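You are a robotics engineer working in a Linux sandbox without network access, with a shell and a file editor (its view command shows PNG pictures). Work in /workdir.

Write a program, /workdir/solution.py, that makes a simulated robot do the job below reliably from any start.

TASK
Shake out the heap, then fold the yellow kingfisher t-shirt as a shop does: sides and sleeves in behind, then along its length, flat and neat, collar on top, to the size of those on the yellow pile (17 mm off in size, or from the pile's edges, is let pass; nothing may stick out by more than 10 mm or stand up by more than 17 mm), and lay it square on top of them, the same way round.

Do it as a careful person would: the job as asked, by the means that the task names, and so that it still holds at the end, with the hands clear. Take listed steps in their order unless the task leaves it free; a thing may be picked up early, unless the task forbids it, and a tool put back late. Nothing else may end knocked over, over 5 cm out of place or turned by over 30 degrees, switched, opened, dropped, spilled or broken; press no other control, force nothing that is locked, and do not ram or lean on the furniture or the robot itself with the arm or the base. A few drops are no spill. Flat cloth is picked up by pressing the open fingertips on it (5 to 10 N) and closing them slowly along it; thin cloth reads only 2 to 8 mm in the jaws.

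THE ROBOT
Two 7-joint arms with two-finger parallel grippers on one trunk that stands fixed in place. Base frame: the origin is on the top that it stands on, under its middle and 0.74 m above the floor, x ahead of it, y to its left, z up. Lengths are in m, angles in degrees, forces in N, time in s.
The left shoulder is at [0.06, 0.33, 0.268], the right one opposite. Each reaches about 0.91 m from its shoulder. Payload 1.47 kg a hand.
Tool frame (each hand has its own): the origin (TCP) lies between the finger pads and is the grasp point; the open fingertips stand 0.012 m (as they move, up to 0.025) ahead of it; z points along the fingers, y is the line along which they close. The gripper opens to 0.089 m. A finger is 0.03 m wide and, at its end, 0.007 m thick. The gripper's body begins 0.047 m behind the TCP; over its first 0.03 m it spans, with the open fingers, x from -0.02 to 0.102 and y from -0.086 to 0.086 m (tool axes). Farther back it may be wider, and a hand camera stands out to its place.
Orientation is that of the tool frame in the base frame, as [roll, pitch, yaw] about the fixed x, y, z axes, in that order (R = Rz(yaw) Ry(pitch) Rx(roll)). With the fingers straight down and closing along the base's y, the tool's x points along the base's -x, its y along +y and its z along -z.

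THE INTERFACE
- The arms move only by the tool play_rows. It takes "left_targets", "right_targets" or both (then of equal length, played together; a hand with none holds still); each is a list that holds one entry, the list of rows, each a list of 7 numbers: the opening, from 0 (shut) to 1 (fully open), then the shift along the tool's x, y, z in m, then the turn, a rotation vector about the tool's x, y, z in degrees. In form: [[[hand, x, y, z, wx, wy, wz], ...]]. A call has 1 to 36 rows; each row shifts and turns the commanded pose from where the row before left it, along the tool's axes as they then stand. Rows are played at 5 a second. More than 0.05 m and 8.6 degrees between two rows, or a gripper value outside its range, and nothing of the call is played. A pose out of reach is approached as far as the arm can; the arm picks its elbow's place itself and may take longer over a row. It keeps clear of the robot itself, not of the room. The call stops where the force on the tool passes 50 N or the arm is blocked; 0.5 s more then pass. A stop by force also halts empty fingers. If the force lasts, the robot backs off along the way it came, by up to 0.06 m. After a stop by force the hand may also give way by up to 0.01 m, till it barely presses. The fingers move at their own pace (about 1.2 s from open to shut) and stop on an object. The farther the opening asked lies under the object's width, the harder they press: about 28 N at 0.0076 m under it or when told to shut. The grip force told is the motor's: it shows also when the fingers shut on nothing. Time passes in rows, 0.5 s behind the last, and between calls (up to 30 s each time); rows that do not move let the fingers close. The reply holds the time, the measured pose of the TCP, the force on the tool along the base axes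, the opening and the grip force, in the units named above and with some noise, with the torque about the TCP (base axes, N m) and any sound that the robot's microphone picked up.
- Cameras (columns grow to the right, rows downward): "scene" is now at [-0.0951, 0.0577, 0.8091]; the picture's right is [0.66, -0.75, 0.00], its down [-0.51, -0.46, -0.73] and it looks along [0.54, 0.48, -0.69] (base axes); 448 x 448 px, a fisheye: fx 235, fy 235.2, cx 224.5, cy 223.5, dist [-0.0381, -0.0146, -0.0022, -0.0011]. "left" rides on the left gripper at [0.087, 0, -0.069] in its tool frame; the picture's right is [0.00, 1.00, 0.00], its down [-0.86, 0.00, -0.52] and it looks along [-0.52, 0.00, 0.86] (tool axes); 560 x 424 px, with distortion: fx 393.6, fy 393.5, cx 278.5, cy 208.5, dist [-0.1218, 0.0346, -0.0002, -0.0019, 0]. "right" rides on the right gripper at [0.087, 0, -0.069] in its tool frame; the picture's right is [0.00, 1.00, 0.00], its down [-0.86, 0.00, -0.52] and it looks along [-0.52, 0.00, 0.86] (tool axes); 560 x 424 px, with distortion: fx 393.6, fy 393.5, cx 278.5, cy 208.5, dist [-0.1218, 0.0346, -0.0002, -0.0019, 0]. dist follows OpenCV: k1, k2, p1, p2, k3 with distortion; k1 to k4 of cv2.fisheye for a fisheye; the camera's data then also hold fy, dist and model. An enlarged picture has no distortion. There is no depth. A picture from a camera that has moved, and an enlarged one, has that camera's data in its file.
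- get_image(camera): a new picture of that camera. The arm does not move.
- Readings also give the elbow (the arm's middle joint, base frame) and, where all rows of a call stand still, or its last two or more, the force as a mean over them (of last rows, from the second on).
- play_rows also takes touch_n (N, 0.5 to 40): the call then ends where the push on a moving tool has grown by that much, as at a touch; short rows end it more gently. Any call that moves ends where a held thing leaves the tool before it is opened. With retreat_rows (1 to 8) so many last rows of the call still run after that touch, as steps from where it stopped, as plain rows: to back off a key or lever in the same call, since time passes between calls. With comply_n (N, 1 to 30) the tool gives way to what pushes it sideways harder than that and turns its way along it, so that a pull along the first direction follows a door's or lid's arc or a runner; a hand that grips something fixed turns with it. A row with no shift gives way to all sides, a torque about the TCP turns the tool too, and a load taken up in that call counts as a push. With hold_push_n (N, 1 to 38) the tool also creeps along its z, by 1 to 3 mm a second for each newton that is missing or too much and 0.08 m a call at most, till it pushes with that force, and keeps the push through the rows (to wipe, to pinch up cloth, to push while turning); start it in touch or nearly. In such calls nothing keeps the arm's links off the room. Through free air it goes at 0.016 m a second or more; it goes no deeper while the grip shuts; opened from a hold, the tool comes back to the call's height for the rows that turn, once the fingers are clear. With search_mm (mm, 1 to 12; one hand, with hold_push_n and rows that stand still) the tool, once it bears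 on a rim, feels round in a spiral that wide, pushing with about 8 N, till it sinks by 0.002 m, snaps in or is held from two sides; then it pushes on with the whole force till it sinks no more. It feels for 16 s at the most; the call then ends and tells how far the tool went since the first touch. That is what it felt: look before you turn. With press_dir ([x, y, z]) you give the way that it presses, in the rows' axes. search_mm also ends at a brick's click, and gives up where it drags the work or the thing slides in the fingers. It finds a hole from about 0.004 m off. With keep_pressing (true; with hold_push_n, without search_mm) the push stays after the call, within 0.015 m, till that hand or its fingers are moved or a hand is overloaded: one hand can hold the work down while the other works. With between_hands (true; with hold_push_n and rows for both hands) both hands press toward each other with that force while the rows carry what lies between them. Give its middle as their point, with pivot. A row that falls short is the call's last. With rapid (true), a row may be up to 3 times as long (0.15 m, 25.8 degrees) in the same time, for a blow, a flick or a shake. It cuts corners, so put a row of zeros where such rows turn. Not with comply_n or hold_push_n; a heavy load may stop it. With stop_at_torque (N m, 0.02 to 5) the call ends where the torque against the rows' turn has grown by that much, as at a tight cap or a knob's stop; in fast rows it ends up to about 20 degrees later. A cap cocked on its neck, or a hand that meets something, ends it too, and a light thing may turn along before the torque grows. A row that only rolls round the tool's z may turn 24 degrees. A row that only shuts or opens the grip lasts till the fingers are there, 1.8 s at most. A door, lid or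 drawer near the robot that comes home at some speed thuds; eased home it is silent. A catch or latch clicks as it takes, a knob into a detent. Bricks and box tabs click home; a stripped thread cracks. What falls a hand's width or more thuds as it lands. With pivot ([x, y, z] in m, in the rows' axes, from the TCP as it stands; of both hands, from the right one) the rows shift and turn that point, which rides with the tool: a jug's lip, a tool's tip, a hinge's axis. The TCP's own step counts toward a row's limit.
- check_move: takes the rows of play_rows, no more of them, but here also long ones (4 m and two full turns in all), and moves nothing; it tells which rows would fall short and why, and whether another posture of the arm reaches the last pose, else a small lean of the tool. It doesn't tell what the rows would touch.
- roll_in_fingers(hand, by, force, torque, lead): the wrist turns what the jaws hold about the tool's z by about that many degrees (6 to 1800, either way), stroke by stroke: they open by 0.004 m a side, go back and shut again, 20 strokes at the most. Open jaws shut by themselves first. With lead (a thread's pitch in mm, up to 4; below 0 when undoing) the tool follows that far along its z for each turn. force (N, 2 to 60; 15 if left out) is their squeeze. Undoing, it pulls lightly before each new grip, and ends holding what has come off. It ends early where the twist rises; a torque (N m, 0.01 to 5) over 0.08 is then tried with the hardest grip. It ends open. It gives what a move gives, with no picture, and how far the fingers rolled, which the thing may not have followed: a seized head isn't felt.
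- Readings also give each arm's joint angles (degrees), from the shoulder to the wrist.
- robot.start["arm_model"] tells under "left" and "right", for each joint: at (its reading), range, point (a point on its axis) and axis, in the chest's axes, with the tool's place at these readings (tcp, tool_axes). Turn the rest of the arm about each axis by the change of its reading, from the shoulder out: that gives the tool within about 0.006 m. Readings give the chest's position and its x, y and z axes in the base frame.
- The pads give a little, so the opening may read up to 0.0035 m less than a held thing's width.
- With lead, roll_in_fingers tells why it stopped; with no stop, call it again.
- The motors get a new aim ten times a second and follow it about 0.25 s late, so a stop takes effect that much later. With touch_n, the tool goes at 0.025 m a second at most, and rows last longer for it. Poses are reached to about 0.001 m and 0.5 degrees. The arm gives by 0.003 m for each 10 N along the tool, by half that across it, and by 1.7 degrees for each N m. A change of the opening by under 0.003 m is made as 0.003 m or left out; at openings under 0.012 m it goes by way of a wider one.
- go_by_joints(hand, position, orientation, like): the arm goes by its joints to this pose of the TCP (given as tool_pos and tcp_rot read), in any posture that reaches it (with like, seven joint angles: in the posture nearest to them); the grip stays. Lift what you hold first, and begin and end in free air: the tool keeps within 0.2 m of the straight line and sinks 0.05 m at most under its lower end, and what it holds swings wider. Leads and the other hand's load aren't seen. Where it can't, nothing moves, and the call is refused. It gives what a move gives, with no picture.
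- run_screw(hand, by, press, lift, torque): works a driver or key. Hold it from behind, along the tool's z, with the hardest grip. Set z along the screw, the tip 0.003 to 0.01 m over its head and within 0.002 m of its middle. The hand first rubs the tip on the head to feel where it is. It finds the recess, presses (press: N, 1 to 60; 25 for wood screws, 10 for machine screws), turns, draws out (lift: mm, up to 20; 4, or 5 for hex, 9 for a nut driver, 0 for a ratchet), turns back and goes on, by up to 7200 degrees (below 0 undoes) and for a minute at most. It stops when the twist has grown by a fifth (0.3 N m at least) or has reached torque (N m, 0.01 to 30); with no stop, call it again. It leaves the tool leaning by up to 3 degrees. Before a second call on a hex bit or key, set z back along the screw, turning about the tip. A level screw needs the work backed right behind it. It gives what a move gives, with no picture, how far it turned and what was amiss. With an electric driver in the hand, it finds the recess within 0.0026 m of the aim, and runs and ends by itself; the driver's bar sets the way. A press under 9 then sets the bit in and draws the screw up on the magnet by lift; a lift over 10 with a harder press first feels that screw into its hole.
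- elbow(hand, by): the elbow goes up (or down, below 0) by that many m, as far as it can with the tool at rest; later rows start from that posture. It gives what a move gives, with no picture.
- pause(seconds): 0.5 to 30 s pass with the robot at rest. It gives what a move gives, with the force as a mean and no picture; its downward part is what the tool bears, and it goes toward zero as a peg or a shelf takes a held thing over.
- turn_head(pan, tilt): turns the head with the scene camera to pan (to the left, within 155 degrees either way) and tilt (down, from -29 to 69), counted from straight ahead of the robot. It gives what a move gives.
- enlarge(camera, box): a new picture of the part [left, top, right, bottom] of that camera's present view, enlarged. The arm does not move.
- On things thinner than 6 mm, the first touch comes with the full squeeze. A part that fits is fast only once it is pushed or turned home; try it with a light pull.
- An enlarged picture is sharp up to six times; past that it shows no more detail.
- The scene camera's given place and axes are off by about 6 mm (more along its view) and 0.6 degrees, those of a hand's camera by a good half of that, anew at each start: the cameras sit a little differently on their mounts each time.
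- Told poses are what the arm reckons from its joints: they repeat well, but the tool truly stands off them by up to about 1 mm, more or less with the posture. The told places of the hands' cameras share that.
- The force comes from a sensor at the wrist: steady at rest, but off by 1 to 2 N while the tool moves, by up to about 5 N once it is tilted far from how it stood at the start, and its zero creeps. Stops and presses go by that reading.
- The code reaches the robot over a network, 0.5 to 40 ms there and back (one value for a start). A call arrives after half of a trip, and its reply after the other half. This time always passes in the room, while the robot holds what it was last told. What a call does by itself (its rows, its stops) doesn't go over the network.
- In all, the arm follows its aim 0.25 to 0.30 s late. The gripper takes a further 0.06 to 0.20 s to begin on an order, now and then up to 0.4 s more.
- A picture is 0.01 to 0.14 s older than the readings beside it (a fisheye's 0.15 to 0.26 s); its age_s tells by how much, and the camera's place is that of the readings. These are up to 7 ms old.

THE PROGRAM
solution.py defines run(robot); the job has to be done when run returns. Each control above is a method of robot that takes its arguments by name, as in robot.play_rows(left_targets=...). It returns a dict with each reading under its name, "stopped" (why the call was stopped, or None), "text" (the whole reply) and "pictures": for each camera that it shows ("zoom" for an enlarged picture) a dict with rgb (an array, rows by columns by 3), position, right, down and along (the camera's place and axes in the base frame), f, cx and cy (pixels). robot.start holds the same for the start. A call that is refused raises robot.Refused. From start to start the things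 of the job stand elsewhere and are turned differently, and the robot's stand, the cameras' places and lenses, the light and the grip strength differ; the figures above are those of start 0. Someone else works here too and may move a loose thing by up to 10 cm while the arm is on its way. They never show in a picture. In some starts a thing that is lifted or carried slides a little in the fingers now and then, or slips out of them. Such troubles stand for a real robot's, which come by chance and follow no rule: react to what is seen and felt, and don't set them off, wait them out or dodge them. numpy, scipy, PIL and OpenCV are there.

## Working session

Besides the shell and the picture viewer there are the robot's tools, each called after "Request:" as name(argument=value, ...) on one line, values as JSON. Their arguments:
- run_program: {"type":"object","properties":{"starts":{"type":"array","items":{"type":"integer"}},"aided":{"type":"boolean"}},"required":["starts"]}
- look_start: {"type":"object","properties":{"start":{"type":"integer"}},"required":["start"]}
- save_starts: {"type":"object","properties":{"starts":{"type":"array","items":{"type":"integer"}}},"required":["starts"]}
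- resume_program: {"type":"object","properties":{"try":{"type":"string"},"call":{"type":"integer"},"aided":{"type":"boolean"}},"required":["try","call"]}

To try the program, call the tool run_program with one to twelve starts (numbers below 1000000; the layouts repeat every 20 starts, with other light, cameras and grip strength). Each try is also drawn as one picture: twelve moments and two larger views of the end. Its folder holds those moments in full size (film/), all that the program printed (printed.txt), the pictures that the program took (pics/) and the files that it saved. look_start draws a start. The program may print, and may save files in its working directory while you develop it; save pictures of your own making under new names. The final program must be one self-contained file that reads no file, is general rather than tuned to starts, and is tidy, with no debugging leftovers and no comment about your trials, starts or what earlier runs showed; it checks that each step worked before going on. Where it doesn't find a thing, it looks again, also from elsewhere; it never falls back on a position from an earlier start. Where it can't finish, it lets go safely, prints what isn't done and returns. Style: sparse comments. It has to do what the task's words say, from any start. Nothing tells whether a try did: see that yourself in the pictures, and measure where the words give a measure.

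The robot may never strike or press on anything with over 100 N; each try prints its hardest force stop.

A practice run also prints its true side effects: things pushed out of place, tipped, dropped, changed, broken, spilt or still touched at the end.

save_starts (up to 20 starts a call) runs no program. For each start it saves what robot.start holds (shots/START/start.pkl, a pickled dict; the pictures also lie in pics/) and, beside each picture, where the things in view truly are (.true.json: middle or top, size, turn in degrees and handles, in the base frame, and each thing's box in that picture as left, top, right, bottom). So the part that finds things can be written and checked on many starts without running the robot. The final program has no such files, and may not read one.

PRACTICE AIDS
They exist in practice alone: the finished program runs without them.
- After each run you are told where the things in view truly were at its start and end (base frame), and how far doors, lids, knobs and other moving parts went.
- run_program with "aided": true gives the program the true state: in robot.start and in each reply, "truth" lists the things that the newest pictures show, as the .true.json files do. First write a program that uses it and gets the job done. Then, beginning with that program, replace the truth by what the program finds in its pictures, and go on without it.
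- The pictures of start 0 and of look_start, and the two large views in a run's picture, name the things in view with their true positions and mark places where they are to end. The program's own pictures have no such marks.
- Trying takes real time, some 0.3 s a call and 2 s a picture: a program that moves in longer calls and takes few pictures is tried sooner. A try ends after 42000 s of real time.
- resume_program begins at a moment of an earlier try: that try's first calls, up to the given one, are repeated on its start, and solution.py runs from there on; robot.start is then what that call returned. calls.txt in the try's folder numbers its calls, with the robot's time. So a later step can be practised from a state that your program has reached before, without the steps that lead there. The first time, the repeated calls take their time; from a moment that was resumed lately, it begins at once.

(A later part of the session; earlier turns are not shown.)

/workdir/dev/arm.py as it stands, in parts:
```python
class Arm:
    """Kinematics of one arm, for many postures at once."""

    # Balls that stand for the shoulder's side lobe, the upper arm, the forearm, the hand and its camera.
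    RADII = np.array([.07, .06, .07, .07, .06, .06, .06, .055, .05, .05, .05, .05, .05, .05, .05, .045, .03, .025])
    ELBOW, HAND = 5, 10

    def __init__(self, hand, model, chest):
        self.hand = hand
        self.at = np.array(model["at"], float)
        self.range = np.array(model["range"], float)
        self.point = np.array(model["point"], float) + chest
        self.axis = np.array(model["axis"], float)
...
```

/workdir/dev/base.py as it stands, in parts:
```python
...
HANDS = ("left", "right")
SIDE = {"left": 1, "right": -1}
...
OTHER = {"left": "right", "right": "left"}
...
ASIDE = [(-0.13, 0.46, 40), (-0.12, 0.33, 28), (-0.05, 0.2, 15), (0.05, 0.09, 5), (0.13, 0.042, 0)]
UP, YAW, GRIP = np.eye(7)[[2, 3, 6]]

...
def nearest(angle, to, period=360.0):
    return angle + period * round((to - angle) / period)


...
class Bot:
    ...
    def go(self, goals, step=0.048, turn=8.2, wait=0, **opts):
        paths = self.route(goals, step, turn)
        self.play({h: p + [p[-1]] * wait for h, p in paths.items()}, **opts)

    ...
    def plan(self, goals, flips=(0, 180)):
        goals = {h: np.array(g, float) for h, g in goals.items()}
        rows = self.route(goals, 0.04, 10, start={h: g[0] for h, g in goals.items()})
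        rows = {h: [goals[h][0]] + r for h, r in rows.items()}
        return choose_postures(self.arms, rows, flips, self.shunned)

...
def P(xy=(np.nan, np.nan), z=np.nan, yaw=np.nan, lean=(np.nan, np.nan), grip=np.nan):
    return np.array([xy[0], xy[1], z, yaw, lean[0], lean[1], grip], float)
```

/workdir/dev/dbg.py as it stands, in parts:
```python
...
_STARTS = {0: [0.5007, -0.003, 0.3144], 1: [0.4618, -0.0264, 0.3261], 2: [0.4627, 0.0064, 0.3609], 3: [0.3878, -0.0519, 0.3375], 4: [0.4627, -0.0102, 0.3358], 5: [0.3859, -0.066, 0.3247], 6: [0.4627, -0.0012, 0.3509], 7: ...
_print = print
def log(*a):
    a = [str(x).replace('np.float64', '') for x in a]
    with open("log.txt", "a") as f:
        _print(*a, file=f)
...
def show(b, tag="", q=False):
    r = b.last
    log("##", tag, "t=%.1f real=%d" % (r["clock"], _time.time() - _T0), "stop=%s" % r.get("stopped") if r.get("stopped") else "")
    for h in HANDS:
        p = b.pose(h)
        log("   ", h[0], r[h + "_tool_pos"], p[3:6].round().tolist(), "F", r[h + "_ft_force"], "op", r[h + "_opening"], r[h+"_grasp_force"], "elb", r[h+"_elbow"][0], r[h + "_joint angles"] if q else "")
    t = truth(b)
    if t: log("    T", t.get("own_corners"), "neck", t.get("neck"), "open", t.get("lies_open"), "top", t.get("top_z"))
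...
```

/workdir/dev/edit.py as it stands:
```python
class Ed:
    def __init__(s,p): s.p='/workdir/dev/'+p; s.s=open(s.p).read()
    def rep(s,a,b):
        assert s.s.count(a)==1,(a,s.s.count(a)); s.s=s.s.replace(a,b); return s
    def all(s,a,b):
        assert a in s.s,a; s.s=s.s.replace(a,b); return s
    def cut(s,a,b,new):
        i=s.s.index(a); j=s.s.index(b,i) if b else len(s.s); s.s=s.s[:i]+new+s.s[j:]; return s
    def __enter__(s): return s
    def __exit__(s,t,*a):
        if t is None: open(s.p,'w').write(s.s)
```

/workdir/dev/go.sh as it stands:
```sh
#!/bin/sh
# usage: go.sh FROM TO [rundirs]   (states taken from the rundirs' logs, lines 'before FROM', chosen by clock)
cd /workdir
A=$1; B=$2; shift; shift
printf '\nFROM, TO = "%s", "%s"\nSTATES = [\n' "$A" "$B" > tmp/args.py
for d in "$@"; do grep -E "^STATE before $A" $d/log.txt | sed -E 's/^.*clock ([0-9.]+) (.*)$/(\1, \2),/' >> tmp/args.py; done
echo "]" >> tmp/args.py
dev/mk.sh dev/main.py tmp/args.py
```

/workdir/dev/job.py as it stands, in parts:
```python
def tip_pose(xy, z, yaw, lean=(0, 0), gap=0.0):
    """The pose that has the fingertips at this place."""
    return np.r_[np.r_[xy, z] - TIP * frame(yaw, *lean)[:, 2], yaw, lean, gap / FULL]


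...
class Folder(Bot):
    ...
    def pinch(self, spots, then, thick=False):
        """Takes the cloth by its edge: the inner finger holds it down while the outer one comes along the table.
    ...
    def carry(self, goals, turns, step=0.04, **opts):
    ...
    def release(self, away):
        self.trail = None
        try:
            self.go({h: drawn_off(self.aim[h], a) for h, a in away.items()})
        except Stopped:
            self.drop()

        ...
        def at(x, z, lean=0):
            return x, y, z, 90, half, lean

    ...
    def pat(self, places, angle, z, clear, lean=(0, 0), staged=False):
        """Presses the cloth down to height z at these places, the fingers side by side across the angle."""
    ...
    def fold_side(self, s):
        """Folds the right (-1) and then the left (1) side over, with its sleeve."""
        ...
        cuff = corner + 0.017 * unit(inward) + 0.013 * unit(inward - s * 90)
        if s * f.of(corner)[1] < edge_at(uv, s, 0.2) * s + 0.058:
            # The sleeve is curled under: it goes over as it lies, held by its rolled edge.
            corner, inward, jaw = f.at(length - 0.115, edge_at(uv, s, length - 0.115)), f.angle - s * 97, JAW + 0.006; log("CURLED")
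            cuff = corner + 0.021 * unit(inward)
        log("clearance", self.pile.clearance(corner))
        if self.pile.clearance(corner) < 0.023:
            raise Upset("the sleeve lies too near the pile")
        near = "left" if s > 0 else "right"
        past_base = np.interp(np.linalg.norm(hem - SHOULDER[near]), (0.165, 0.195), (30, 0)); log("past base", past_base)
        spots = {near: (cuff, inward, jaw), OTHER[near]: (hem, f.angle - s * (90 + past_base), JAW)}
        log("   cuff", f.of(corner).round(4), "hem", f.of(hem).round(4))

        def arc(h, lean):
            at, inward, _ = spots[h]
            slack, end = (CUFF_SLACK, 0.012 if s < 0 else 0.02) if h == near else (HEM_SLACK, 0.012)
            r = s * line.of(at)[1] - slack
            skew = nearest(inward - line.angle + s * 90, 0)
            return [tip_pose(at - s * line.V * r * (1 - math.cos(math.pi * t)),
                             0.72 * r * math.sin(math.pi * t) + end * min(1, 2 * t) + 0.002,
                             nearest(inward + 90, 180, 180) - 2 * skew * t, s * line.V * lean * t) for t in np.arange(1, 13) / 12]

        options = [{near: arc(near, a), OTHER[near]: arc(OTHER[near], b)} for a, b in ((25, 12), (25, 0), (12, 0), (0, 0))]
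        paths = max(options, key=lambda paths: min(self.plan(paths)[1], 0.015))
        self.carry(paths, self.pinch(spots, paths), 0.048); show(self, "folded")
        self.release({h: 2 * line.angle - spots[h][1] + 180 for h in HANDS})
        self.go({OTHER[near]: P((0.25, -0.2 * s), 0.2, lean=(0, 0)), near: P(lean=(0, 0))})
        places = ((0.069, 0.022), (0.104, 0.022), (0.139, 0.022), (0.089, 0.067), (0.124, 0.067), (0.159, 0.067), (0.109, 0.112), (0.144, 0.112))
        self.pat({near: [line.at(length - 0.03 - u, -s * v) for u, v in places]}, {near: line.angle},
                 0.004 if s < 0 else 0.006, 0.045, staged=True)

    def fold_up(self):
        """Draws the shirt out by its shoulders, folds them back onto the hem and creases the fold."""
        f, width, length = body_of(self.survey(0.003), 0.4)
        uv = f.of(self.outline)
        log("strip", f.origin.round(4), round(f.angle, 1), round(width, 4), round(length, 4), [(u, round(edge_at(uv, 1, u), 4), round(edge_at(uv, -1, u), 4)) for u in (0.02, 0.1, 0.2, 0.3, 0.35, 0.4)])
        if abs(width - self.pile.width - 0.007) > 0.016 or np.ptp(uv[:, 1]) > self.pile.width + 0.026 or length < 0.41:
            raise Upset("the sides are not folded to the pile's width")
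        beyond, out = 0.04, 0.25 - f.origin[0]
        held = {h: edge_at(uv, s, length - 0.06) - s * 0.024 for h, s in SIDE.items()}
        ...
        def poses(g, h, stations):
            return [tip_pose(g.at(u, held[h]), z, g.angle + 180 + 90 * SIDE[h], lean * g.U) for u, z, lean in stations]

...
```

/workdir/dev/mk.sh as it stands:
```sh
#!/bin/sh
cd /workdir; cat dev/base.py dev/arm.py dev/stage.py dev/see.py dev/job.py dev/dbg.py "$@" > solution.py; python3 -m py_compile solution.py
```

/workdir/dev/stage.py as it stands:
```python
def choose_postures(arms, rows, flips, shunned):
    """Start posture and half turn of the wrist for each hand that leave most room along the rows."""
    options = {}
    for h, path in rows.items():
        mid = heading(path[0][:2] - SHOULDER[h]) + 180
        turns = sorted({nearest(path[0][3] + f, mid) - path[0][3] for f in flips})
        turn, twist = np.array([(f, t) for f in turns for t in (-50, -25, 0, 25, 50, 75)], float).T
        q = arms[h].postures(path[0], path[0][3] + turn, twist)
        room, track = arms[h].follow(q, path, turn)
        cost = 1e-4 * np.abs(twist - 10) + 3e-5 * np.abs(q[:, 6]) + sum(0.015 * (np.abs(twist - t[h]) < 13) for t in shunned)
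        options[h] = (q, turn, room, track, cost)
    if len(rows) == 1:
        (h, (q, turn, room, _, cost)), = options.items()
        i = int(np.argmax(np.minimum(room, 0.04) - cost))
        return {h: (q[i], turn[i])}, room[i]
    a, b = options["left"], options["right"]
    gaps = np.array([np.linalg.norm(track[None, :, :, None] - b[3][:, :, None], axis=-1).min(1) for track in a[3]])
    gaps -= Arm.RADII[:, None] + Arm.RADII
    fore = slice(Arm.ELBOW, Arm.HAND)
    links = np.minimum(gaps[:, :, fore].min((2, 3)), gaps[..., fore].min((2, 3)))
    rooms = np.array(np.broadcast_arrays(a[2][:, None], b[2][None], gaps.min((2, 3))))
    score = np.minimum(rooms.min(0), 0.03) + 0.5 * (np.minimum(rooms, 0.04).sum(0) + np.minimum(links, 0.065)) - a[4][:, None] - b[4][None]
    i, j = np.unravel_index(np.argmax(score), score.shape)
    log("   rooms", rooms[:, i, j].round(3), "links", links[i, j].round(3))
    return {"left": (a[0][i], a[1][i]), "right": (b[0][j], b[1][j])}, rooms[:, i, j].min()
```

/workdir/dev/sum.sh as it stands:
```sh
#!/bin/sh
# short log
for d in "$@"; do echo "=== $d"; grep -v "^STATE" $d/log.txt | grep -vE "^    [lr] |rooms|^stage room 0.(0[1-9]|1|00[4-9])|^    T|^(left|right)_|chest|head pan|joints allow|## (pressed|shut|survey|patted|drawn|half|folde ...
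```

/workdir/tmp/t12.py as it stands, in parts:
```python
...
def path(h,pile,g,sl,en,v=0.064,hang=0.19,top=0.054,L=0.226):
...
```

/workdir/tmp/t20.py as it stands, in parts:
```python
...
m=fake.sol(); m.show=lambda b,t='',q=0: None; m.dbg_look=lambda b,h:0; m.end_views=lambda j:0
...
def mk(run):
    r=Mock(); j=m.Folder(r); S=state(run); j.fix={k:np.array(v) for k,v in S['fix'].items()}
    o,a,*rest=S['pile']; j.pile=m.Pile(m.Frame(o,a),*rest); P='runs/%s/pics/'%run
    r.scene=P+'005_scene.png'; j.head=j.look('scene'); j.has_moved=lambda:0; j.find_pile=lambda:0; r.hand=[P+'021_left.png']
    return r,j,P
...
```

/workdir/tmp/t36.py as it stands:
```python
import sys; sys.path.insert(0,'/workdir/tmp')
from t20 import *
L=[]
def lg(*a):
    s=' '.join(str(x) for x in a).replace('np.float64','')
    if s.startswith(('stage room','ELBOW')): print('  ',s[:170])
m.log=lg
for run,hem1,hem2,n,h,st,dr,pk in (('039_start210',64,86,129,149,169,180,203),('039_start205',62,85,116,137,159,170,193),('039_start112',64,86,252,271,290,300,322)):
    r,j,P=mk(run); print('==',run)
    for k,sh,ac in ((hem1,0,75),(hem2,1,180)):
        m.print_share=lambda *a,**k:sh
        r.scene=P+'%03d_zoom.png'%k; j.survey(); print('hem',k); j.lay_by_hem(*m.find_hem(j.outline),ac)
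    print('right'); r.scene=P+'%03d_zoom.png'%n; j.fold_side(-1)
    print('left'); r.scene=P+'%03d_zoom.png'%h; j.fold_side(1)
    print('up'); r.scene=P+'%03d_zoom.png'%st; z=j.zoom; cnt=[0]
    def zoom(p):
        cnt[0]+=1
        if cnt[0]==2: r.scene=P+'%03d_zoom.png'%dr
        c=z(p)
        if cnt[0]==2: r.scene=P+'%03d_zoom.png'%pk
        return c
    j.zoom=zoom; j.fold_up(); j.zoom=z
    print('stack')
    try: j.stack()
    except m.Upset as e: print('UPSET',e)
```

```bash
cd /workdir && python3 - <<'E'
import sys; sys.path.insert(0,'dev')
from edit import Ed
with Ed('job.py') as e:
    e.rep('''g.angle + 180 + 90 * SIDE[h], lean * g.U)''','''f.angle + 180 + 90 * SIDE[h], lean * g.U)''')
    e.rep('''        near = "left" if s > 0 else "right"
''','''        near, far = HANDS[::s]
''')
    e.rep('''spots = {near: (cuff, inward, jaw), OTHER[near]: (hem,''','''spots = {near: (cuff, inward, jaw), far: (hem,''')
    e.cut("        options = [{near: arc(near, a)","    def fold_up",'''        options = [{near: arc(near, a), far: arc(far, b)} for a, b in ((25, 12), (25, 0), (12, 0), (0, 0))]
        paths = max(options, key=lambda paths: min(self.plan(paths)[1], 0.015))
        places = [line.at(length - u, -s * v) for u, v in SLEEVE_PATS]
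        aside = {near: P(lean=(0, 0)), far: P((0.25, -0.2 * s), 0.2, lean=(0, 0))}
        then = {h: paths[h] + [aside[h]] for h in HANDS}
        then[near] += [tip_pose(p, 0.03, nearest(line.angle, paths[near][-1][3], 180)) for p in places[::3]]
        self.carry(paths, self.pinch(spots, then), 0.048); show(self, "folded")
        self.release({h: 2 * line.angle - spots[h][1] + 180 for h in HANDS})
        self.go(aside)
        self.pat({near: places}, {near: line.angle}, 0.004 if s < 0 else 0.006, 0.045, staged=True)

''')
with Ed('base.py') as e:
    e.rep("UP, YAW, GRIP = np.eye(7)[[2, 3, 6]]","SLEEVE_PATS = [(0.099, 0.022), (0.134, 0.022), (0.169, 0.022), (0.119, 0.067), (0.154, 0.067), (0.189, 0.067), (0.139, 0.112), (0.174, 0.112)]\nUP, YAW = np.eye(7)[2:4]")
E
grep -n "GRIP" dev/{base,arm,stage,see,job,main,dbg}.py; dev/go.sh spread views; timeout 550 python3 tmp/t36.py 2>&1 | grep -v "room 0.100\|room 0.0[67]" | grep -A3 "^right\|^left\|^up\|^==" | grep -v "^hem\|^--"
```

```text
== 039_start210
   stage room 0.011 {'left': ([14.0, -21.0, 25.0, 149.0, 11.0, 50.0, -56.0], (-180.0)), 'right': ([29.0, -24.0, 0.0, 154.0, -0.0, 50.0, -65.0], (180.0))}
right
   stage room 0.024 {'left': ([0.0, 23.0, 75.0, 121.0, -27.0, 56.0, 106.0], (0.0)), 'right': ([57.0, -37.0, -50.0, 152.0, -33.0, 58.0, 71.0], (0.0))}
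   ! right t=56.4 [ 0.379 -0.133  0.07 ] elbow 0.079 miss 0.004 [111.  -6. -80. 148. -11.  33.  49.]
   ! right t=56.4 [ 0.407 -0.115  0.07 ] elbow 0.072 miss 0.039 [101.  10. -68. 142.  17.  34.  28.]
left
   stage room 0.013 {'left': ([28.0, -0.0, 0.0, 131.0, 0.0, 49.0, 10.0], (0.0)), 'right': ([0.0, 23.0, 75.0, 121.0, -27.0, 56.0, 101.0], (0.0))}
up
   stage room 0.008 {'left': ([-9.0, 33.0, 50.0, 98.0, -28.0, 62.0, 131.0], (0.0)), 'right': ([-8.0, 7.0, 25.0, 123.0, -4.0, 51.0, 118.0], (0.0))}
stack
   stage room -0.001 {'left': ([76.0, -30.0, -25.0, 156.0, -15.0, 53.0, 124.0], (180.0)), 'right': ([53.0, -37.0, 0.0, 163.0, -0.0, 54.0, -43.0], (0.0))}
== 039_start205
   stage room 0.023 {'left': ([3.0, -22.0, 25.0, 151.0, 12.0, 50.0, -67.0], (-180.0)), 'right': ([33.0, -12.0, 0.0, 143.0, -0.0, 49.0, -61.0], (180.00000000000003))}
right
   stage room 0.007 {'left': ([70.0, 7.0, 0.0, 122.0, 0.0, 51.0, 79.0], (0.0)), 'right': ([44.0, -12.0, -25.0, 142.0, -7.0, 49.0, 17.0], (0.0))}
left
   stage room 0.006 {'left': ([47.0, -11.0, -25.0, 141.0, -6.0, 49.0, 21.0], (0.0)), 'right': ([70.0, 7.0, 0.0, 122.0, -0.0, 51.0, 69.0], (0.0))}
up
   stage room 0.015 {'left': ([-20.0, 23.0, 50.0, 110.0, -21.0, 57.0, 131.0], (0.0)), 'right': ([-22.0, 21.0, 50.0, 112.0, -19.0, 56.0, 126.0], (0.0))}
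stack
   stage room 0.005 {'left': ([76.0, -37.0, -25.0, 160.0, -18.0, 55.0, 134.0], (180.0)), 'right': ([29.0, -38.0, 25.0, 161.0, 18.0, 56.0, -66.0], (0.0))}
== 039_start112
   stage room 0.012 {'left': ([13.0, -21.0, 25.0, 150.0, 11.0, 50.0, -58.0], (-180.0)), 'right': ([30.0, -24.0, 0.0, 154.0, -0.0, 50.0, -63.0], (180.00000000000003))}
   ! right t=11.9 [0.202 0.05  0.09 ] elbow 0.047 miss 0.003 [-36. -14. 106. 136.  17.  46.  57.]
right
   stage room 0.022 {'left': ([0.0, 23.0, 75.0, 121.0, -27.0, 56.0, 106.0], (0.0)), 'right': ([35.0, -22.0, -25.0, 151.0, -12.0, 50.0, 54.0], (0.0))}
left
   stage room 0.004 {'left': ([46.0, -9.0, -25.0, 140.0, -5.0, 49.0, 49.0], (0.0)), 'right': ([70.0, 7.0, 0.0, 122.0, -0.0, 51.0, 77.0], (0.0))}
up
   stage room 0.012 {'left': ([-12.0, 31.0, 50.0, 101.0, -27.0, 61.0, 132.0], (0.0)), 'right': ([-29.0, 9.0, 50.0, 124.0, -8.0, 51.0, 121.0], (0.0))}
stack
   stage room 0.004 {'left': ([76.0, -39.0, -25.0, 161.0, -19.0, 56.0, 131.0], (180.0)), 'right': ([54.0, -34.0, 0.0, 161.0, -0.0, 53.0, -45.0], (0.0))}
```

```bash
cd /workdir && python3 - <<'E'
import sys; sys.path.insert(0,'dev')
from edit import Ed
with Ed('job.py') as e:
    e.cut("        places = [line.at(length - u, -s * v)","    def fold_up",'''        self.carry(paths, self.pinch(spots, paths), 0.048); show(self, "folded")
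        self.release({h: 2 * line.angle - spots[h][1] + 180 for h in HANDS})
        self.go({near: P(lean=(0, 0)), far: P((0.25, -0.2 * s), 0.2, lean=(0, 0))})
        self.pat({near: [line.at(length - u, -s * v) for u, v in SLEEVE_PATS]}, {near: line.angle}, 0.005 + 0.001 * s, 0.045, staged=True)

''')
with Ed('stage.py') as e:
    e.rep('''    log("   rooms",''','''    DBG.append((a, b, rooms, links, score, i, j))  #DBG
    log("   rooms",''')
with Ed('dbg.py') as e:
    e.rep("_print = print\n","_print = print\nDBG = collections.deque(maxlen=3)\n")
E
dev/go.sh spread views; cat > tmp/t38.py <<'E'
import sys; sys.path.insert(0,'/workdir/tmp')
from t20 import *
m.log=lambda *a:0
def tab():
    a,b,rooms,links,score,i,j=m.DBG[-1]
    for k in np.argsort(-score[i])[:5]: print('  R',b[0][k].round(),rooms[:,i,k].round(3),links[i,k].round(3),score[i,k].round(4))
class Stop(Exception): pass
def pinch_stop(j):
    def f(*a,**k): tab(); raise Stop
    j.jumps0=j.jumps
    j.has_moved=f
for run,n,st in (('039_start210',129,169),('039_start112',252,290),('038_start204',106,0),('038_start200',96,0)):
    r,j,P=mk(run); pinch_stop(j); print(run)
    r.scene=P+'%03d_zoom.png'%n
    try: j.fold_side(-1)
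    except Stop: pass
    if st:
        print(' up'); r.scene=P+'%03d_zoom.png'%st
        try: j.fold_up()
        except Stop: pass
E
python3 tmp/t38.py
```

```text
039_start210
  R [ 57. -37. -50. 152. -33.  58.  71.] [0.027 0.032 0.024] 0.055 0.0746
  R [ 30. -26. -25. 154. -14.  51.  56.] [0.027 0.03  0.009] 0.086 0.0604
  R [  30.  -26.  -25.  154.  -14.   51. -124.] [0.027 0.03  0.009] 0.086 0.0584
  R [  57.  -37.  -50.  152.  -33.   58. -109.] [0.027 0.013 0.024] 0.055 0.0537
  R [  5. -24.   0. 154.  -0.  50.  44.] [ 0.027  0.03  -0.001] 0.07 0.0479
 up
  R [ -8.   7.  25. 123.  -4.  51. 118.] [0.012 0.008 0.029] 0.082 0.0523
  R [-32.   9.  50. 123.  -9.  51. 122.] [ 0.012 -0.011  0.029] 0.082 0.0204
  R [ 17.   6.   0. 123.  -0.  51. 115.] [ 0.012 -0.028  0.029] 0.074 -0.0021
  R [ 17.   6.   0. 123.  -0.  51. -65.] [ 0.012  0.008 -0.028] 0.074 -0.0106
  R [ -8.   7.  25. 123.  -4.  51. -62.] [ 0.012  0.008 -0.028] 0.083 -0.0112
039_start112
  R [ 35. -22. -25. 151. -12.  50.  54.] [0.034 0.037 0.022] 0.075 0.0863
  R [  35.  -22.  -25.  151.  -12.   50. -126.] [0.034 0.037 0.022] 0.075 0.0841
  R [ 10. -20.   0. 151.  -0.  49.  44.] [0.034 0.037 0.01 ] 0.06 0.0682
  R [  10.  -20.    0.  151.   -0.   49. -136.] [0.034 0.037 0.01 ] 0.061 0.0654
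  R [-15. -22.  25. 151.  12.  50.  35.] [0.034 0.037 0.003] 0.042 0.0493
 up
  R [-29.   9.  50. 124.  -8.  51. 121.] [0.016 0.012 0.038] 0.089 0.0621
  R [ -5.   6.  25. 124.  -3.  51. 117.] [0.016 0.009 0.038] 0.091 0.06
  R [ 20.   6.   0. 124.  -0.  51. 115.] [ 0.016 -0.027  0.038] 0.09 0.007
  R [ 20.   6.   0. 124.  -0.  51. -65.] [ 0.016  0.011 -0.019] 0.09 0.0061
  R [ 44.   6. -25. 124.   3.  51. -68.] [ 0.016  0.015 -0.019] 0.082 0.0055
038_start204
  R [ 43.  -9. -25. 140.  -5.  49.  17.] [0.028 0.058 0.017] 0.056 0.0733
  R [ 18.  -9.   0. 140.  -0.  49.  13.] [0.028 0.056 0.007] 0.05 0.0583
  R [ 69. -13. -50. 140. -13.  50.  23.] [0.028 0.054 0.01 ] 0.041 0.053
  R [ -8.  -9.  25. 140.   5.  49.   9.] [0.028 0.055 0.001] 0.044 0.0459
  R [-33. -13.  50. 140.  13.  50.   2.] [0.028 0.058 0.002] 0.031 0.039
038_start200
  R [ 37. -16. -25. 146.  -9.  49.  18.] [0.042 0.05  0.022] 0.071 0.0918
  R [ 12. -15.   0. 146.  -0.  49.  11.] [0.042 0.05  0.009] 0.06 0.0727
  R [ 63. -23. -50. 145. -22.  52.  28.] [0.042 0.034 0.018] 0.024 0.059
  R [-13. -16.  25. 146.   9.  49.   4.] [0.042 0.049 0.002] 0.048 0.0562
  R [-39. -23.  50. 145.  22.  52.  -7.] [ 0.042  0.05  -0.001] 0.023 0.0355
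```

```bash
cd /workdir && python3 - <<'E'
import sys; sys.path.insert(0,'dev')
from edit import Ed
with Ed('arm.py') as e:
    e.rep("np.array([.07, .06, .07, .07,","np.array([.05, .04, .07, .07,")
with Ed('stage.py') as e:
    e.rep("    DBG.append((a, b, rooms, links, score, i, j))  #DBG\n","")
E
dev/go.sh spread views; timeout 550 python3 tmp/t36.py 2>&1 | grep -v "room 0.100\|room 0.0[67]" | grep -A3 "^right\|^left\|^up\|^==" | grep -v "^hem\|^--"
```

```text
== 039_start210
   stage room 0.011 {'left': ([14.0, -21.0, 25.0, 149.0, 11.0, 50.0, -56.0], (-180.0)), 'right': ([29.0, -24.0, 0.0, 154.0, -0.0, 50.0, -65.0], (180.0))}
right
   stage room 0.026 {'left': ([0.0, 23.0, 75.0, 121.0, -27.0, 56.0, 106.0], (0.0)), 'right': ([30.0, -26.0, -25.0, 154.0, -14.0, 51.0, 56.0], (0.0))}
left
   stage room 0.013 {'left': ([28.0, -0.0, 0.0, 131.0, 0.0, 49.0, 10.0], (0.0)), 'right': ([0.0, 23.0, 75.0, 121.0, -27.0, 56.0, 101.0], (0.0))}
up
   stage room 0.008 {'left': ([-9.0, 33.0, 50.0, 98.0, -28.0, 62.0, 131.0], (0.0)), 'right': ([-8.0, 7.0, 25.0, 123.0, -4.0, 51.0, 118.0], (0.0))}
stack
   stage room 0.005 {'left': ([103.0, -42.0, -50.0, 154.0, -36.0, 61.0, 141.0], (180.0)), 'right': ([28.0, -41.0, 25.0, 162.0, 19.0, 57.0, -59.0], (0.0))}
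== 039_start205
   stage room 0.023 {'left': ([3.0, -22.0, 25.0, 151.0, 12.0, 50.0, -67.0], (-180.0)), 'right': ([33.0, -12.0, 0.0, 143.0, -0.0, 49.0, -61.0], (180.00000000000003))}
right
   stage room 0.021 {'left': ([0.0, 23.0, 75.0, 121.0, -27.0, 56.0, 99.0], (0.0)), 'right': ([44.0, -12.0, -25.0, 142.0, -7.0, 49.0, 17.0], (0.0))}
left
   stage room 0.013 {'left': ([47.0, -11.0, -25.0, 141.0, -6.0, 49.0, 21.0], (0.0)), 'right': ([0.0, 23.0, 75.0, 121.0, -27.0, 56.0, 89.0], (0.0))}
up
   stage room 0.015 {'left': ([-20.0, 23.0, 50.0, 110.0, -21.0, 57.0, 131.0], (0.0)), 'right': ([-22.0, 21.0, 50.0, 112.0, -19.0, 56.0, 126.0], (0.0))}
stack
   stage room 0.006 {'left': ([76.0, -37.0, -25.0, 160.0, -18.0, 55.0, 134.0], (180.0)), 'right': ([54.0, -35.0, 0.0, 162.0, -0.0, 54.0, 129.0], (-180.0))}
== 039_start112
   stage room 0.012 {'left': ([13.0, -21.0, 25.0, 150.0, 11.0, 50.0, -58.0], (-180.0)), 'right': ([30.0, -24.0, 0.0, 154.0, -0.0, 50.0, -63.0], (180.00000000000003))}
   ! right t=11.9 [0.202 0.05  0.09 ] elbow 0.047 miss 0.003 [-36. -14. 106. 136.  17.  46.  57.]
right
   stage room 0.033 {'left': ([0.0, 23.0, 75.0, 121.0, -27.0, 56.0, 106.0], (0.0)), 'right': ([35.0, -22.0, -25.0, 151.0, -12.0, 50.0, 54.0], (0.0))}
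left
   stage room 0.012 {'left': ([46.0, -9.0, -25.0, 140.0, -5.0, 49.0, 49.0], (0.0)), 'right': ([0.0, 23.0, 75.0, 121.0, -27.0, 56.0, 97.0], (0.0))}
up
   stage room 0.012 {'left': ([-12.0, 31.0, 50.0, 101.0, -27.0, 61.0, 132.0], (0.0)), 'right': ([-29.0, 9.0, 50.0, 124.0, -8.0, 51.0, 121.0], (0.0))}
stack
   stage room 0.004 {'left': ([76.0, -39.0, -25.0, 161.0, -19.0, 56.0, 131.0], (180.0)), 'right': ([54.0, -34.0, 0.0, 161.0, -0.0, 53.0, -45.0], (0.0))}
```

```bash
cd /workdir && cp dev/job.py tmp/job_040.py
```

```text
(no output)
```

Request:
run_program(starts=[302,303,308,304], aided=true)

```text
start 302: the program ran to its end; ended at 1140 s after 656 calls; force stops 1, the hardest at 66 N; side effects: none; picture: runs/040_start302/film.png
truly, at the start (base frame, m): yellow kingfisher t-shirt middle [0.281, 0.093, 0.032], its own corners (two of the hem, then the upper outer ends) [[0.285, 0.014, 0.001], [0.276, 0.086, 0.001], [0.379, 0.142, 0.001], [0.204, 0.038, 0.001]], the middle of its top edge [0.303, 0.177, 0.005], 21% lying open; folded yellow t-shirt middle [0.366, 0.402, 0.043], turned 95.0 degrees; folded yellow t-shirt middle [0.354, 0.394, 0.022], turned 93.0 degrees; shirt ware board middle [0.361, 0.397, 0.006], turned 94.0 degrees
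truly, at the end (base frame, m): yellow kingfisher t-shirt middle [0.359, -0.022, 0.015], its own corners (two of the hem, then the upper outer ends) [[0.27, -0.041, 0.008], [0.266, 0.0, 0.014], [0.339, -0.014, 0.005], [0.383, -0.053, 0.01]], the middle of its top edge [0.236, -0.015, 0.002], 27% lying open; folded yellow t-shirt middle [0.366, 0.402, 0.043], turned 95.0 degrees; folded yellow t-shirt middle [0.354, 0.394, 0.022], turned 93.0 degrees; shirt ware board middle [0.361, 0.397, 0.006], turned 94.0 degrees

start 303: the program ran to its end; ended at 385 s after 207 calls; force stops 0; side effects: none; picture: runs/040_start303/film.png
truly, at the start (base frame, m): yellow kingfisher t-shirt middle [0.281, 0.093, 0.032], its own corners (two of the hem, then the upper outer ends) [[0.285, 0.014, 0.001], [0.276, 0.086, 0.001], [0.379, 0.142, 0.001], [0.204, 0.038, 0.001]], the middle of its top edge [0.303, 0.177, 0.005], 21% lying open; folded yellow t-shirt middle [0.34, 0.417, 0.043], turned 104.0 degrees; folded yellow t-shirt middle [0.33, 0.405, 0.022], turned 102.0 degrees; shirt ware board middle [0.336, 0.411, 0.006], turned 103.0 degrees
truly, at the end (base frame, m): yellow kingfisher t-shirt middle [0.362, 0.42, 0.064], its own corners (two of the hem, then the upper outer ends) [[0.284, 0.389, 0.059], [0.259, 0.427, 0.063], [0.392, 0.404, 0.059], [0.356, 0.47, 0.071]], the middle of its top edge [0.24, 0.389, 0.055], 28% lying open; folded yellow t-shirt middle [0.34, 0.417, 0.043], turned 104.0 degrees; folded yellow t-shirt middle [0.33, 0.405, 0.022], turned 102.0 degrees; shirt ware board middle [0.336, 0.411, 0.006], turned 103.0 degrees

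start 308: the program crashed; ended at 720 s after 439 calls; force stops 0; side effects: none; picture: runs/040_start308/film.png
truly, at the start (base frame, m): yellow kingfisher t-shirt middle [0.281, 0.093, 0.032], its own corners (two of the hem, then the upper outer ends) [[0.285, 0.014, 0.001], [0.276, 0.086, 0.001], [0.379, 0.142, 0.001], [0.204, 0.038, 0.001]], the middle of its top edge [0.303, 0.177, 0.005], 21% lying open; folded yellow t-shirt middle [0.351, 0.397, 0.043], turned 87.0 degrees; folded yellow t-shirt middle [0.341, 0.397, 0.022], turned 84.0 degrees; shirt ware board middle [0.345, 0.393, 0.006], turned 86.0 degrees
truly, at the end (base frame, m): yellow kingfisher t-shirt middle [0.287, -0.022, 0.013], its own corners (two of the hem, then the upper outer ends) [[0.314, 0.152, 0.002], [0.328, 0.132, 0.037], [0.343, -0.028, 0.004], [0.345, -0.159, 0.007]], the middle of its top edge [0.274, -0.191, 0.029], 30% lying open; folded yellow t-shirt middle [0.351, 0.397, 0.043], turned 87.0 degrees; folded yellow t-shirt middle [0.341, 0.397, 0.022], turned 84.0 degrees; shirt ware board middle [0.345, 0.393, 0.006], turned 86.0 degrees
Traceback (most recent call last):
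  File "solution.py", line 1258, in run
    job.fold_and_stack()
    ~~~~~~~~~~~~~~~~~~^^
  File "solution.py", line 1182, in fold_and_stack
    steps[step]()
    ~~~~~~~~~~~^^
  File "solution.py", line 991, in spread
    if self.shakes and self.lies_flat():
                       ~~~~~~~~~~~~~~^^
  File "solution.py", line 973, in lies_flat
    f, width, _ = body_of(self.outline, 0.22)
                  ~~~~~~~^^^^^^^^^^^^^^^^^^^^
  File "solution.py", line 658, in body_of
    f = Frame(f.at(edge_at(f.of(outline)[:, ::-1], -1, 0, 0.4 * width), 0), f.angle)
                   ~~~~~~~^^^^^^^^^^^^^^^^^^^^^^^^^^^^^^^^^^^^^^^^^^^^
  File "solution.py", line 619, in edge_at
    return np.polyval(edge_line(uv, side, u - reach, u + reach + 1e-6), u)
                      ~~~~~~~~~^^^^^^^^^^^^^^^^^^^^^^^^^^^^^^^^^^^^^^^
  File "solution.py", line 592, in edge_line
    u, v = np.array(rim).T
    ^^^^
ValueError: not enough values to unpack (expected 2, got 0)

start 304: the program ran to its end; ended at 428 s after 230 calls; force stops 0; side effects: none; picture: runs/040_start304/film.png
truly, at the start (base frame, m): yellow kingfisher t-shirt middle [0.299, 0.087, 0.032], its own corners (two of the hem, then the upper outer ends) [[0.295, 0.166, 0.001], [0.304, 0.094, 0.001], [0.201, 0.038, 0.001], [0.376, 0.142, 0.001]], the middle of its top edge [0.277, 0.003, 0.005], 20% lying open; folded yellow t-shirt middle [0.34, 0.399, 0.043], turned 84.0 degrees; folded yellow t-shirt middle [0.33, 0.401, 0.022], turned 82.0 degrees; shirt ware board middle [0.334, 0.395, 0.006], turned 83.0 degrees
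truly, at the end (base frame, m): yellow kingfisher t-shirt middle [0.371, 0.409, 0.067], its own corners (two of the hem, then the upper outer ends) [[0.465, 0.445, 0.041], [0.27, 0.431, 0.059], [0.361, 0.371, 0.062], [0.387, 0.395, 0.073]], the middle of its top edge [0.24, 0.413, 0.055], 30% lying open; folded yellow t-shirt middle [0.34, 0.399, 0.043], turned 84.0 degrees; folded yellow t-shirt middle [0.33, 0.401, 0.022], turned 82.0 degrees; shirt ware board middle [0.334, 0.395, 0.006], turned 83.0 degrees
```

```bash
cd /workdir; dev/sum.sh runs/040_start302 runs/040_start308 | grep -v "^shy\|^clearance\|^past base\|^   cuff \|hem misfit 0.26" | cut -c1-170
```

```text
=== runs/040_start302
pile [0.3658 0.4003] 5.1 [0.2201 0.1793 0.048 ]
## stretched 0.255 t=62.9 
cuff print share 0.0
## cuffs laid t=70.7 
flat? [ 0.1745 -0.0402] 5.9 0.3708 0.2548 0.0664
hem misfit 0.07
print share 0.014642558528428093
## hem laid t=100.6 
flat? [ 0.1034 -0.0102] -4.9 0.3142 0.4414 0.0101
side -1 [ 0.1035 -0.0101] -5.0 0.3146 0.4449 line [ 0.1256 -0.1025] [ 0.4643 -0.1321]
CURLED
side 1 [0.1059 0.0237] -6.2 0.2516 0.4441 line [0.1421 0.0786] [0.4801 0.0416]
strip [ 0.1026 -0.0127] -5.9 0.185 0.4411 [(0.02, (0.0891), (-0.0847)), (0.1, (0.0924), (-0.0902)), (0.2, (0.0932), (-0.0935)), (0.3, (0.0919), (-0.0914)), (0.35, (0.0903
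lines {'left': (0.034), 'right': (0.0371)}
## still closing t=219.4 
## still closing t=220.5 
SHORT 0.084 ["right hand out of reach, approached as far as the arm can: row 1 (row 1: the arm would meet the robot's body; short by 0.008 m and 0.0 degrees)"]
STOPPED clock: 229.1
right hand out of reach, approached as far as the arm can: row 1 (row 1: the arm would meet the robot's body; short by 0.008 m and 0.0 degrees)
pile [0.3664 0.4002] 5.0 [0.2194 0.1796 0.048 ]
package [ 0.3304 -0.0462] -5.0 0.1881 0.229
## still closing t=283.1 
## still closing t=284.3 
UPSET in stack the fingers did not catch all layers
## upset t=288.8 
flat? [ 0.2237 -0.028 ] -7.6 0.2089 0.2356 0.1033
## stretched 0.145 t=323.6 
cuff print share 0.0
## cuffs laid t=331.0 
flat? [0.2124 0.0083] -6.1 0.337 0.2693 0.1011
hem misfit 0.21
print share 0.013691471571906354
## hem laid t=360.2 
flat? [ 0.1049 -0.0158] -1.9 0.3014 0.4196 0.0171
hem misfit 0.19
stage room -0.015 
SHORT 0.019 ["right hand out of reach, approached as far as the arm can: row 1 (row 1: the arm would meet the robot's body; short by 0.009 m and 0.0 degrees)"]
## still closing t=383.0 
SHORT 0.017 ["right hand out of reach, approached as far as the arm can: row 1 (row 1: the arm would meet the robot's body; short by 0.017 m and 0.0 degrees)"]
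print share 0.013377926421404682
## hem laid t=396.4 
flat? [ 0.1066 -0.0119] -6.4 0.3103 0.4138 0.0157
hem misfit 0.08
stage room -0.019 
SHORT 0.028 ["left hand out of reach, approached as far as the arm can: row 2 (row 2: the arm would meet the robot's body; short by 0.012 m and 0.0 degrees)", 'right hand
STOPPED clock: 418.9
left hand out of reach, approached as far as the arm can: row 2 (row 2: the arm would meet the robot's body; short by 0.012 m and 0.0 degrees)
right hand out of reach, approached as far as the arm can: row 2 (row 2: joint 2, 4 at its end (1 is at the shoulder); short by 0.008 m and 0.0 degrees)
UPSET in spread a move ended early (it fell short)
## upset t=418.9 
flat? [ 0.1066 -0.0119] -6.5 0.3103 0.4138 0.0157
hem misfit 0.07
stage room -0.025 
stage room -0.001 
## stretched 0.186 t=454.9 
cuff print share 0.0
## cuffs laid t=463.7 
flat? [ 0.2485 -0.0095] -9.1 0.4036 0.2763 0.0456
## stretched 0.166 t=496.7 
cuff print share 0.0
## cuffs laid t=504.1 
flat? [0.253  0.0314] -34.3 0.2966 0.2516 0.0758
hem misfit 0.22
## still closing t=524.6 
## still closing t=525.8 
print share 0.0
## hem laid t=541.6 
SHORT 0.015 []
flat? [0.1828 0.043 ] -3.6 0.193 0.281 0.0367
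## stretched 0.249 t=576.8 
cuff print share 0.0
## cuffs laid t=584.3 
flat? [ 0.2474 -0.0028] -22.6 0.3069 0.2338 0.0967
## still closing t=611.1 
## still closing t=612.3 
## stretched 0.115 t=619.6 
cuff print share 0.0
## cuffs laid t=627.1 
flat? [ 0.2595 -0.0311] -1.4 0.1938 0.2341 0.0528
## stretched 0.127 t=659.2 
cuff print share 0.0
## cuffs laid t=666.8 
flat? [ 0.2472 -0.0061] -5.1 0.2857 0.28 0.0304
## stretched 0.175 t=702.2 
cuff print share 0.011280948240355132
## cuffs laid t=710.7 
flat? [ 0.3264 -0.2011] 49.6 0.2845 0.3146 0.0361
## stretched 0.210 t=740.7 
cuff print share 0.0
## cuffs laid t=748.0 
flat? [ 0.2687 -0.0517] -2.5 0.3315 0.2334 0.0944
## still closing t=773.6 
## still closing t=774.7 
## stretched 0.185 t=783.8 
cuff print share 0.01439293396183241
## cuffs laid t=791.5 
flat? [ 0.2984 -0.0633] -2.4 0.2716 0.2377 0.0889
## stretched 0.190 t=826.3 
cuff print share 0.0
## cuffs laid t=835.2 
flat? [ 0.2677 -0.0047] -13.7 0.4097 0.2704 0.0455
## still closing t=859.9 
## still closing t=861.0 
## stretched 0.228 t=869.2 
cuff print share 0.0
## cuffs laid t=876.6 
flat? [ 0.279  -0.2424] 89.6 0.1497 0.3863 0.0432
STOPPED clock: 901.9
stops so far: 1, the hardest at 66 N
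stopped in row 6 (right hand): the force on the tool passed its limit at 66 N (the readings are from after the stop); the commanded pose is now the measured one
## still closing t=903.2 
## still closing t=904.4 
## stretched 0.153 t=910.0 
cuff print share 0.0
## cuffs laid t=917.3 
flat? [0.2677 0.0351] -44.5 0.2854 0.2876 0.0603
hem misfit 0.04
print share 0.011810200668896322
## hem laid t=948.6 
flat? [ 0.0987 -0.0174] -1.1 0.3206 0.4403 0.0043
side -1 [ 0.0986 -0.0176] -1.1 0.321 0.4425 line [ 0.1268 -0.1084] [ 0.4667 -0.1151]
side 1 [0.1    0.0146] -0.9 0.2541 0.4408 line [0.1309 0.0685] [0.4708 0.0605]
strip [ 0.1016 -0.0232] -1.1 0.1784 0.4395 [(0.02, (0.0886), (-0.0885)), (0.1, (0.0891), (-0.089)), (0.2, (0.089), (-0.0898)), (0.3, (0.089), (-0.0894)), (0.35, (0.0906),
lines {'left': (0.034), 'right': (0.0444)}
## still closing t=1068.5 
## still closing t=1069.7 
pile [0.3663 0.4001] 4.9 [0.2193 0.1794 0.048 ]
package [ 0.3363 -0.0254] -1.7 0.1793 0.2257
UPSET in stack the fingers did not catch all layers
## upset t=1133.6 
GAVE UP the fingers did not catch all layers
=== runs/040_start308
pile [0.3499 0.3965] -2.4 [0.221  0.1799 0.048 ]
## stretched 0.240 t=62.2 
cuff print share 0.0
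## cuffs laid t=69.8 
flat? [ 0.1841 -0.0284] 1.5 0.3895 0.264 0.0505
hem misfit 0.06
print share 0.01523649280239297
## hem laid t=99.1 
flat? [ 0.1177 -0.0212] -4.2 0.3233 0.4211 0.011
hem misfit 0.06
stage room -0.019 
SHORT 0.028 ['right hand out of reach, approached as far as the arm can: row 2 (row 2: joint 2, 4 at its end (1 is at the shoulder); short by 0.012 m and 0.0 degrees)']
STOPPED clock: 119.9
right hand out of reach, approached as far as the arm can: row 2 (row 2: joint 2, 4 at its end (1 is at the shoulder); short by 0.012 m and 0.0 degrees)
UPSET in spread a move ended early (it fell short)
## upset t=119.9 
flat? [ 0.1177 -0.0212] -4.2 0.3233 0.4212 0.0109
hem misfit 0.06
stage room -0.025 
stage room -0.001 
## stretched 0.184 t=155.9 
cuff print share 0.0
## cuffs laid t=163.3 
flat? [0.2589 0.0112] -19.7 0.4091 0.287 0.0589
## still closing t=189.1 
## still closing t=190.2 
STOPPED clock: 192.9
stopped in row 6 (right hand): the held thing left the tool; the commanded pose is now the measured one
UPSET in spread a move ended early (stopped in row 6 (right hand): the held thing left the tool; the commanded pose is now the measured one)
## upset t=192.9 stop=stopped in row 6 (right hand): the held thing left the tool; the commanded pose is now the measured one
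flat? [0.261  0.0103] -20.1 0.4089 0.2876 0.0612
## still closing t=215.9 
## stretched 0.212 t=223.8 
cuff print share 0.0
## cuffs laid t=231.0 
flat? [0.2568 0.1798] -78.5 0.1315 0.3849 0.0335
stage room 0.003 
## stretched 0.115 t=262.7 
cuff print share 0.0
## cuffs laid t=270.9 
flat? [ 0.2464 -0.0222] -8.7 0.1995 0.2688 0.0453
## stretched 0.175 t=305.6 
cuff print share 0.0
## cuffs laid t=313.2 
flat? [ 0.2673 -0.008 ] -2.1 0.41 0.2811 0.0321
## stretched 0.192 t=343.8 
cuff print share 0.0
## cuffs laid t=351.4 
flat? [0.2914 0.1848] -86.6 0.1465 0.3802 0.0273
## still closing t=375.7 
## still closing t=376.9 
## stretched 0.195 t=384.6 
cuff print share 0.0
## cuffs laid t=391.8 
flat? [0.248  0.0215] -36.0 0.2715 0.2486 0.0567
SHORT 0.008 []
## stretched 0.211 t=425.0 
cuff print share 0.00966183574879227
## cuffs laid t=432.8 
flat? [0.4378 0.0805] -77.1 0.1866 0.3488 0.0807
## stretched 0.190 t=466.7 
cuff print share 0.0
## cuffs laid t=473.9 
flat? [ 0.27   -0.0083] -13.6 0.4002 0.2678 0.0209
## stretched 0.212 t=507.0 
cuff print share 0.0
## cuffs laid t=514.4 
flat? [ 0.2757 -0.255 ] 92.3 0.1051 0.3943 0.0244
## stretched 0.128 t=544.5 
cuff print share 0.0
## cuffs laid t=552.0 
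flat? [0.2423 0.0129] -34.9 0.2701 0.3033 0.0465
## still closing t=580.4 
## still closing t=581.5 
## stretched 0.174 t=589.2 
cuff print share 0.0003483835005574136
## cuffs laid t=597.2 
flat? [ 0.2393 -0.0719] 3.6 0.2713 0.2288 0.0831
## stretched 0.175 t=634.1 
cuff print share 0.0
## cuffs laid t=642.1 
flat? [ 0.2707 -0.0336] 1.6 0.3119 0.2829 0.0312
hem misfit 0.13
print share 0.0
## hem laid t=674.8 
flat? [0.1834 0.0511] -20.9 0.2494 0.3262 0.061
## stretched 0.203 t=703.6 
cuff print share 0.0
## cuffs laid t=710.8 
```

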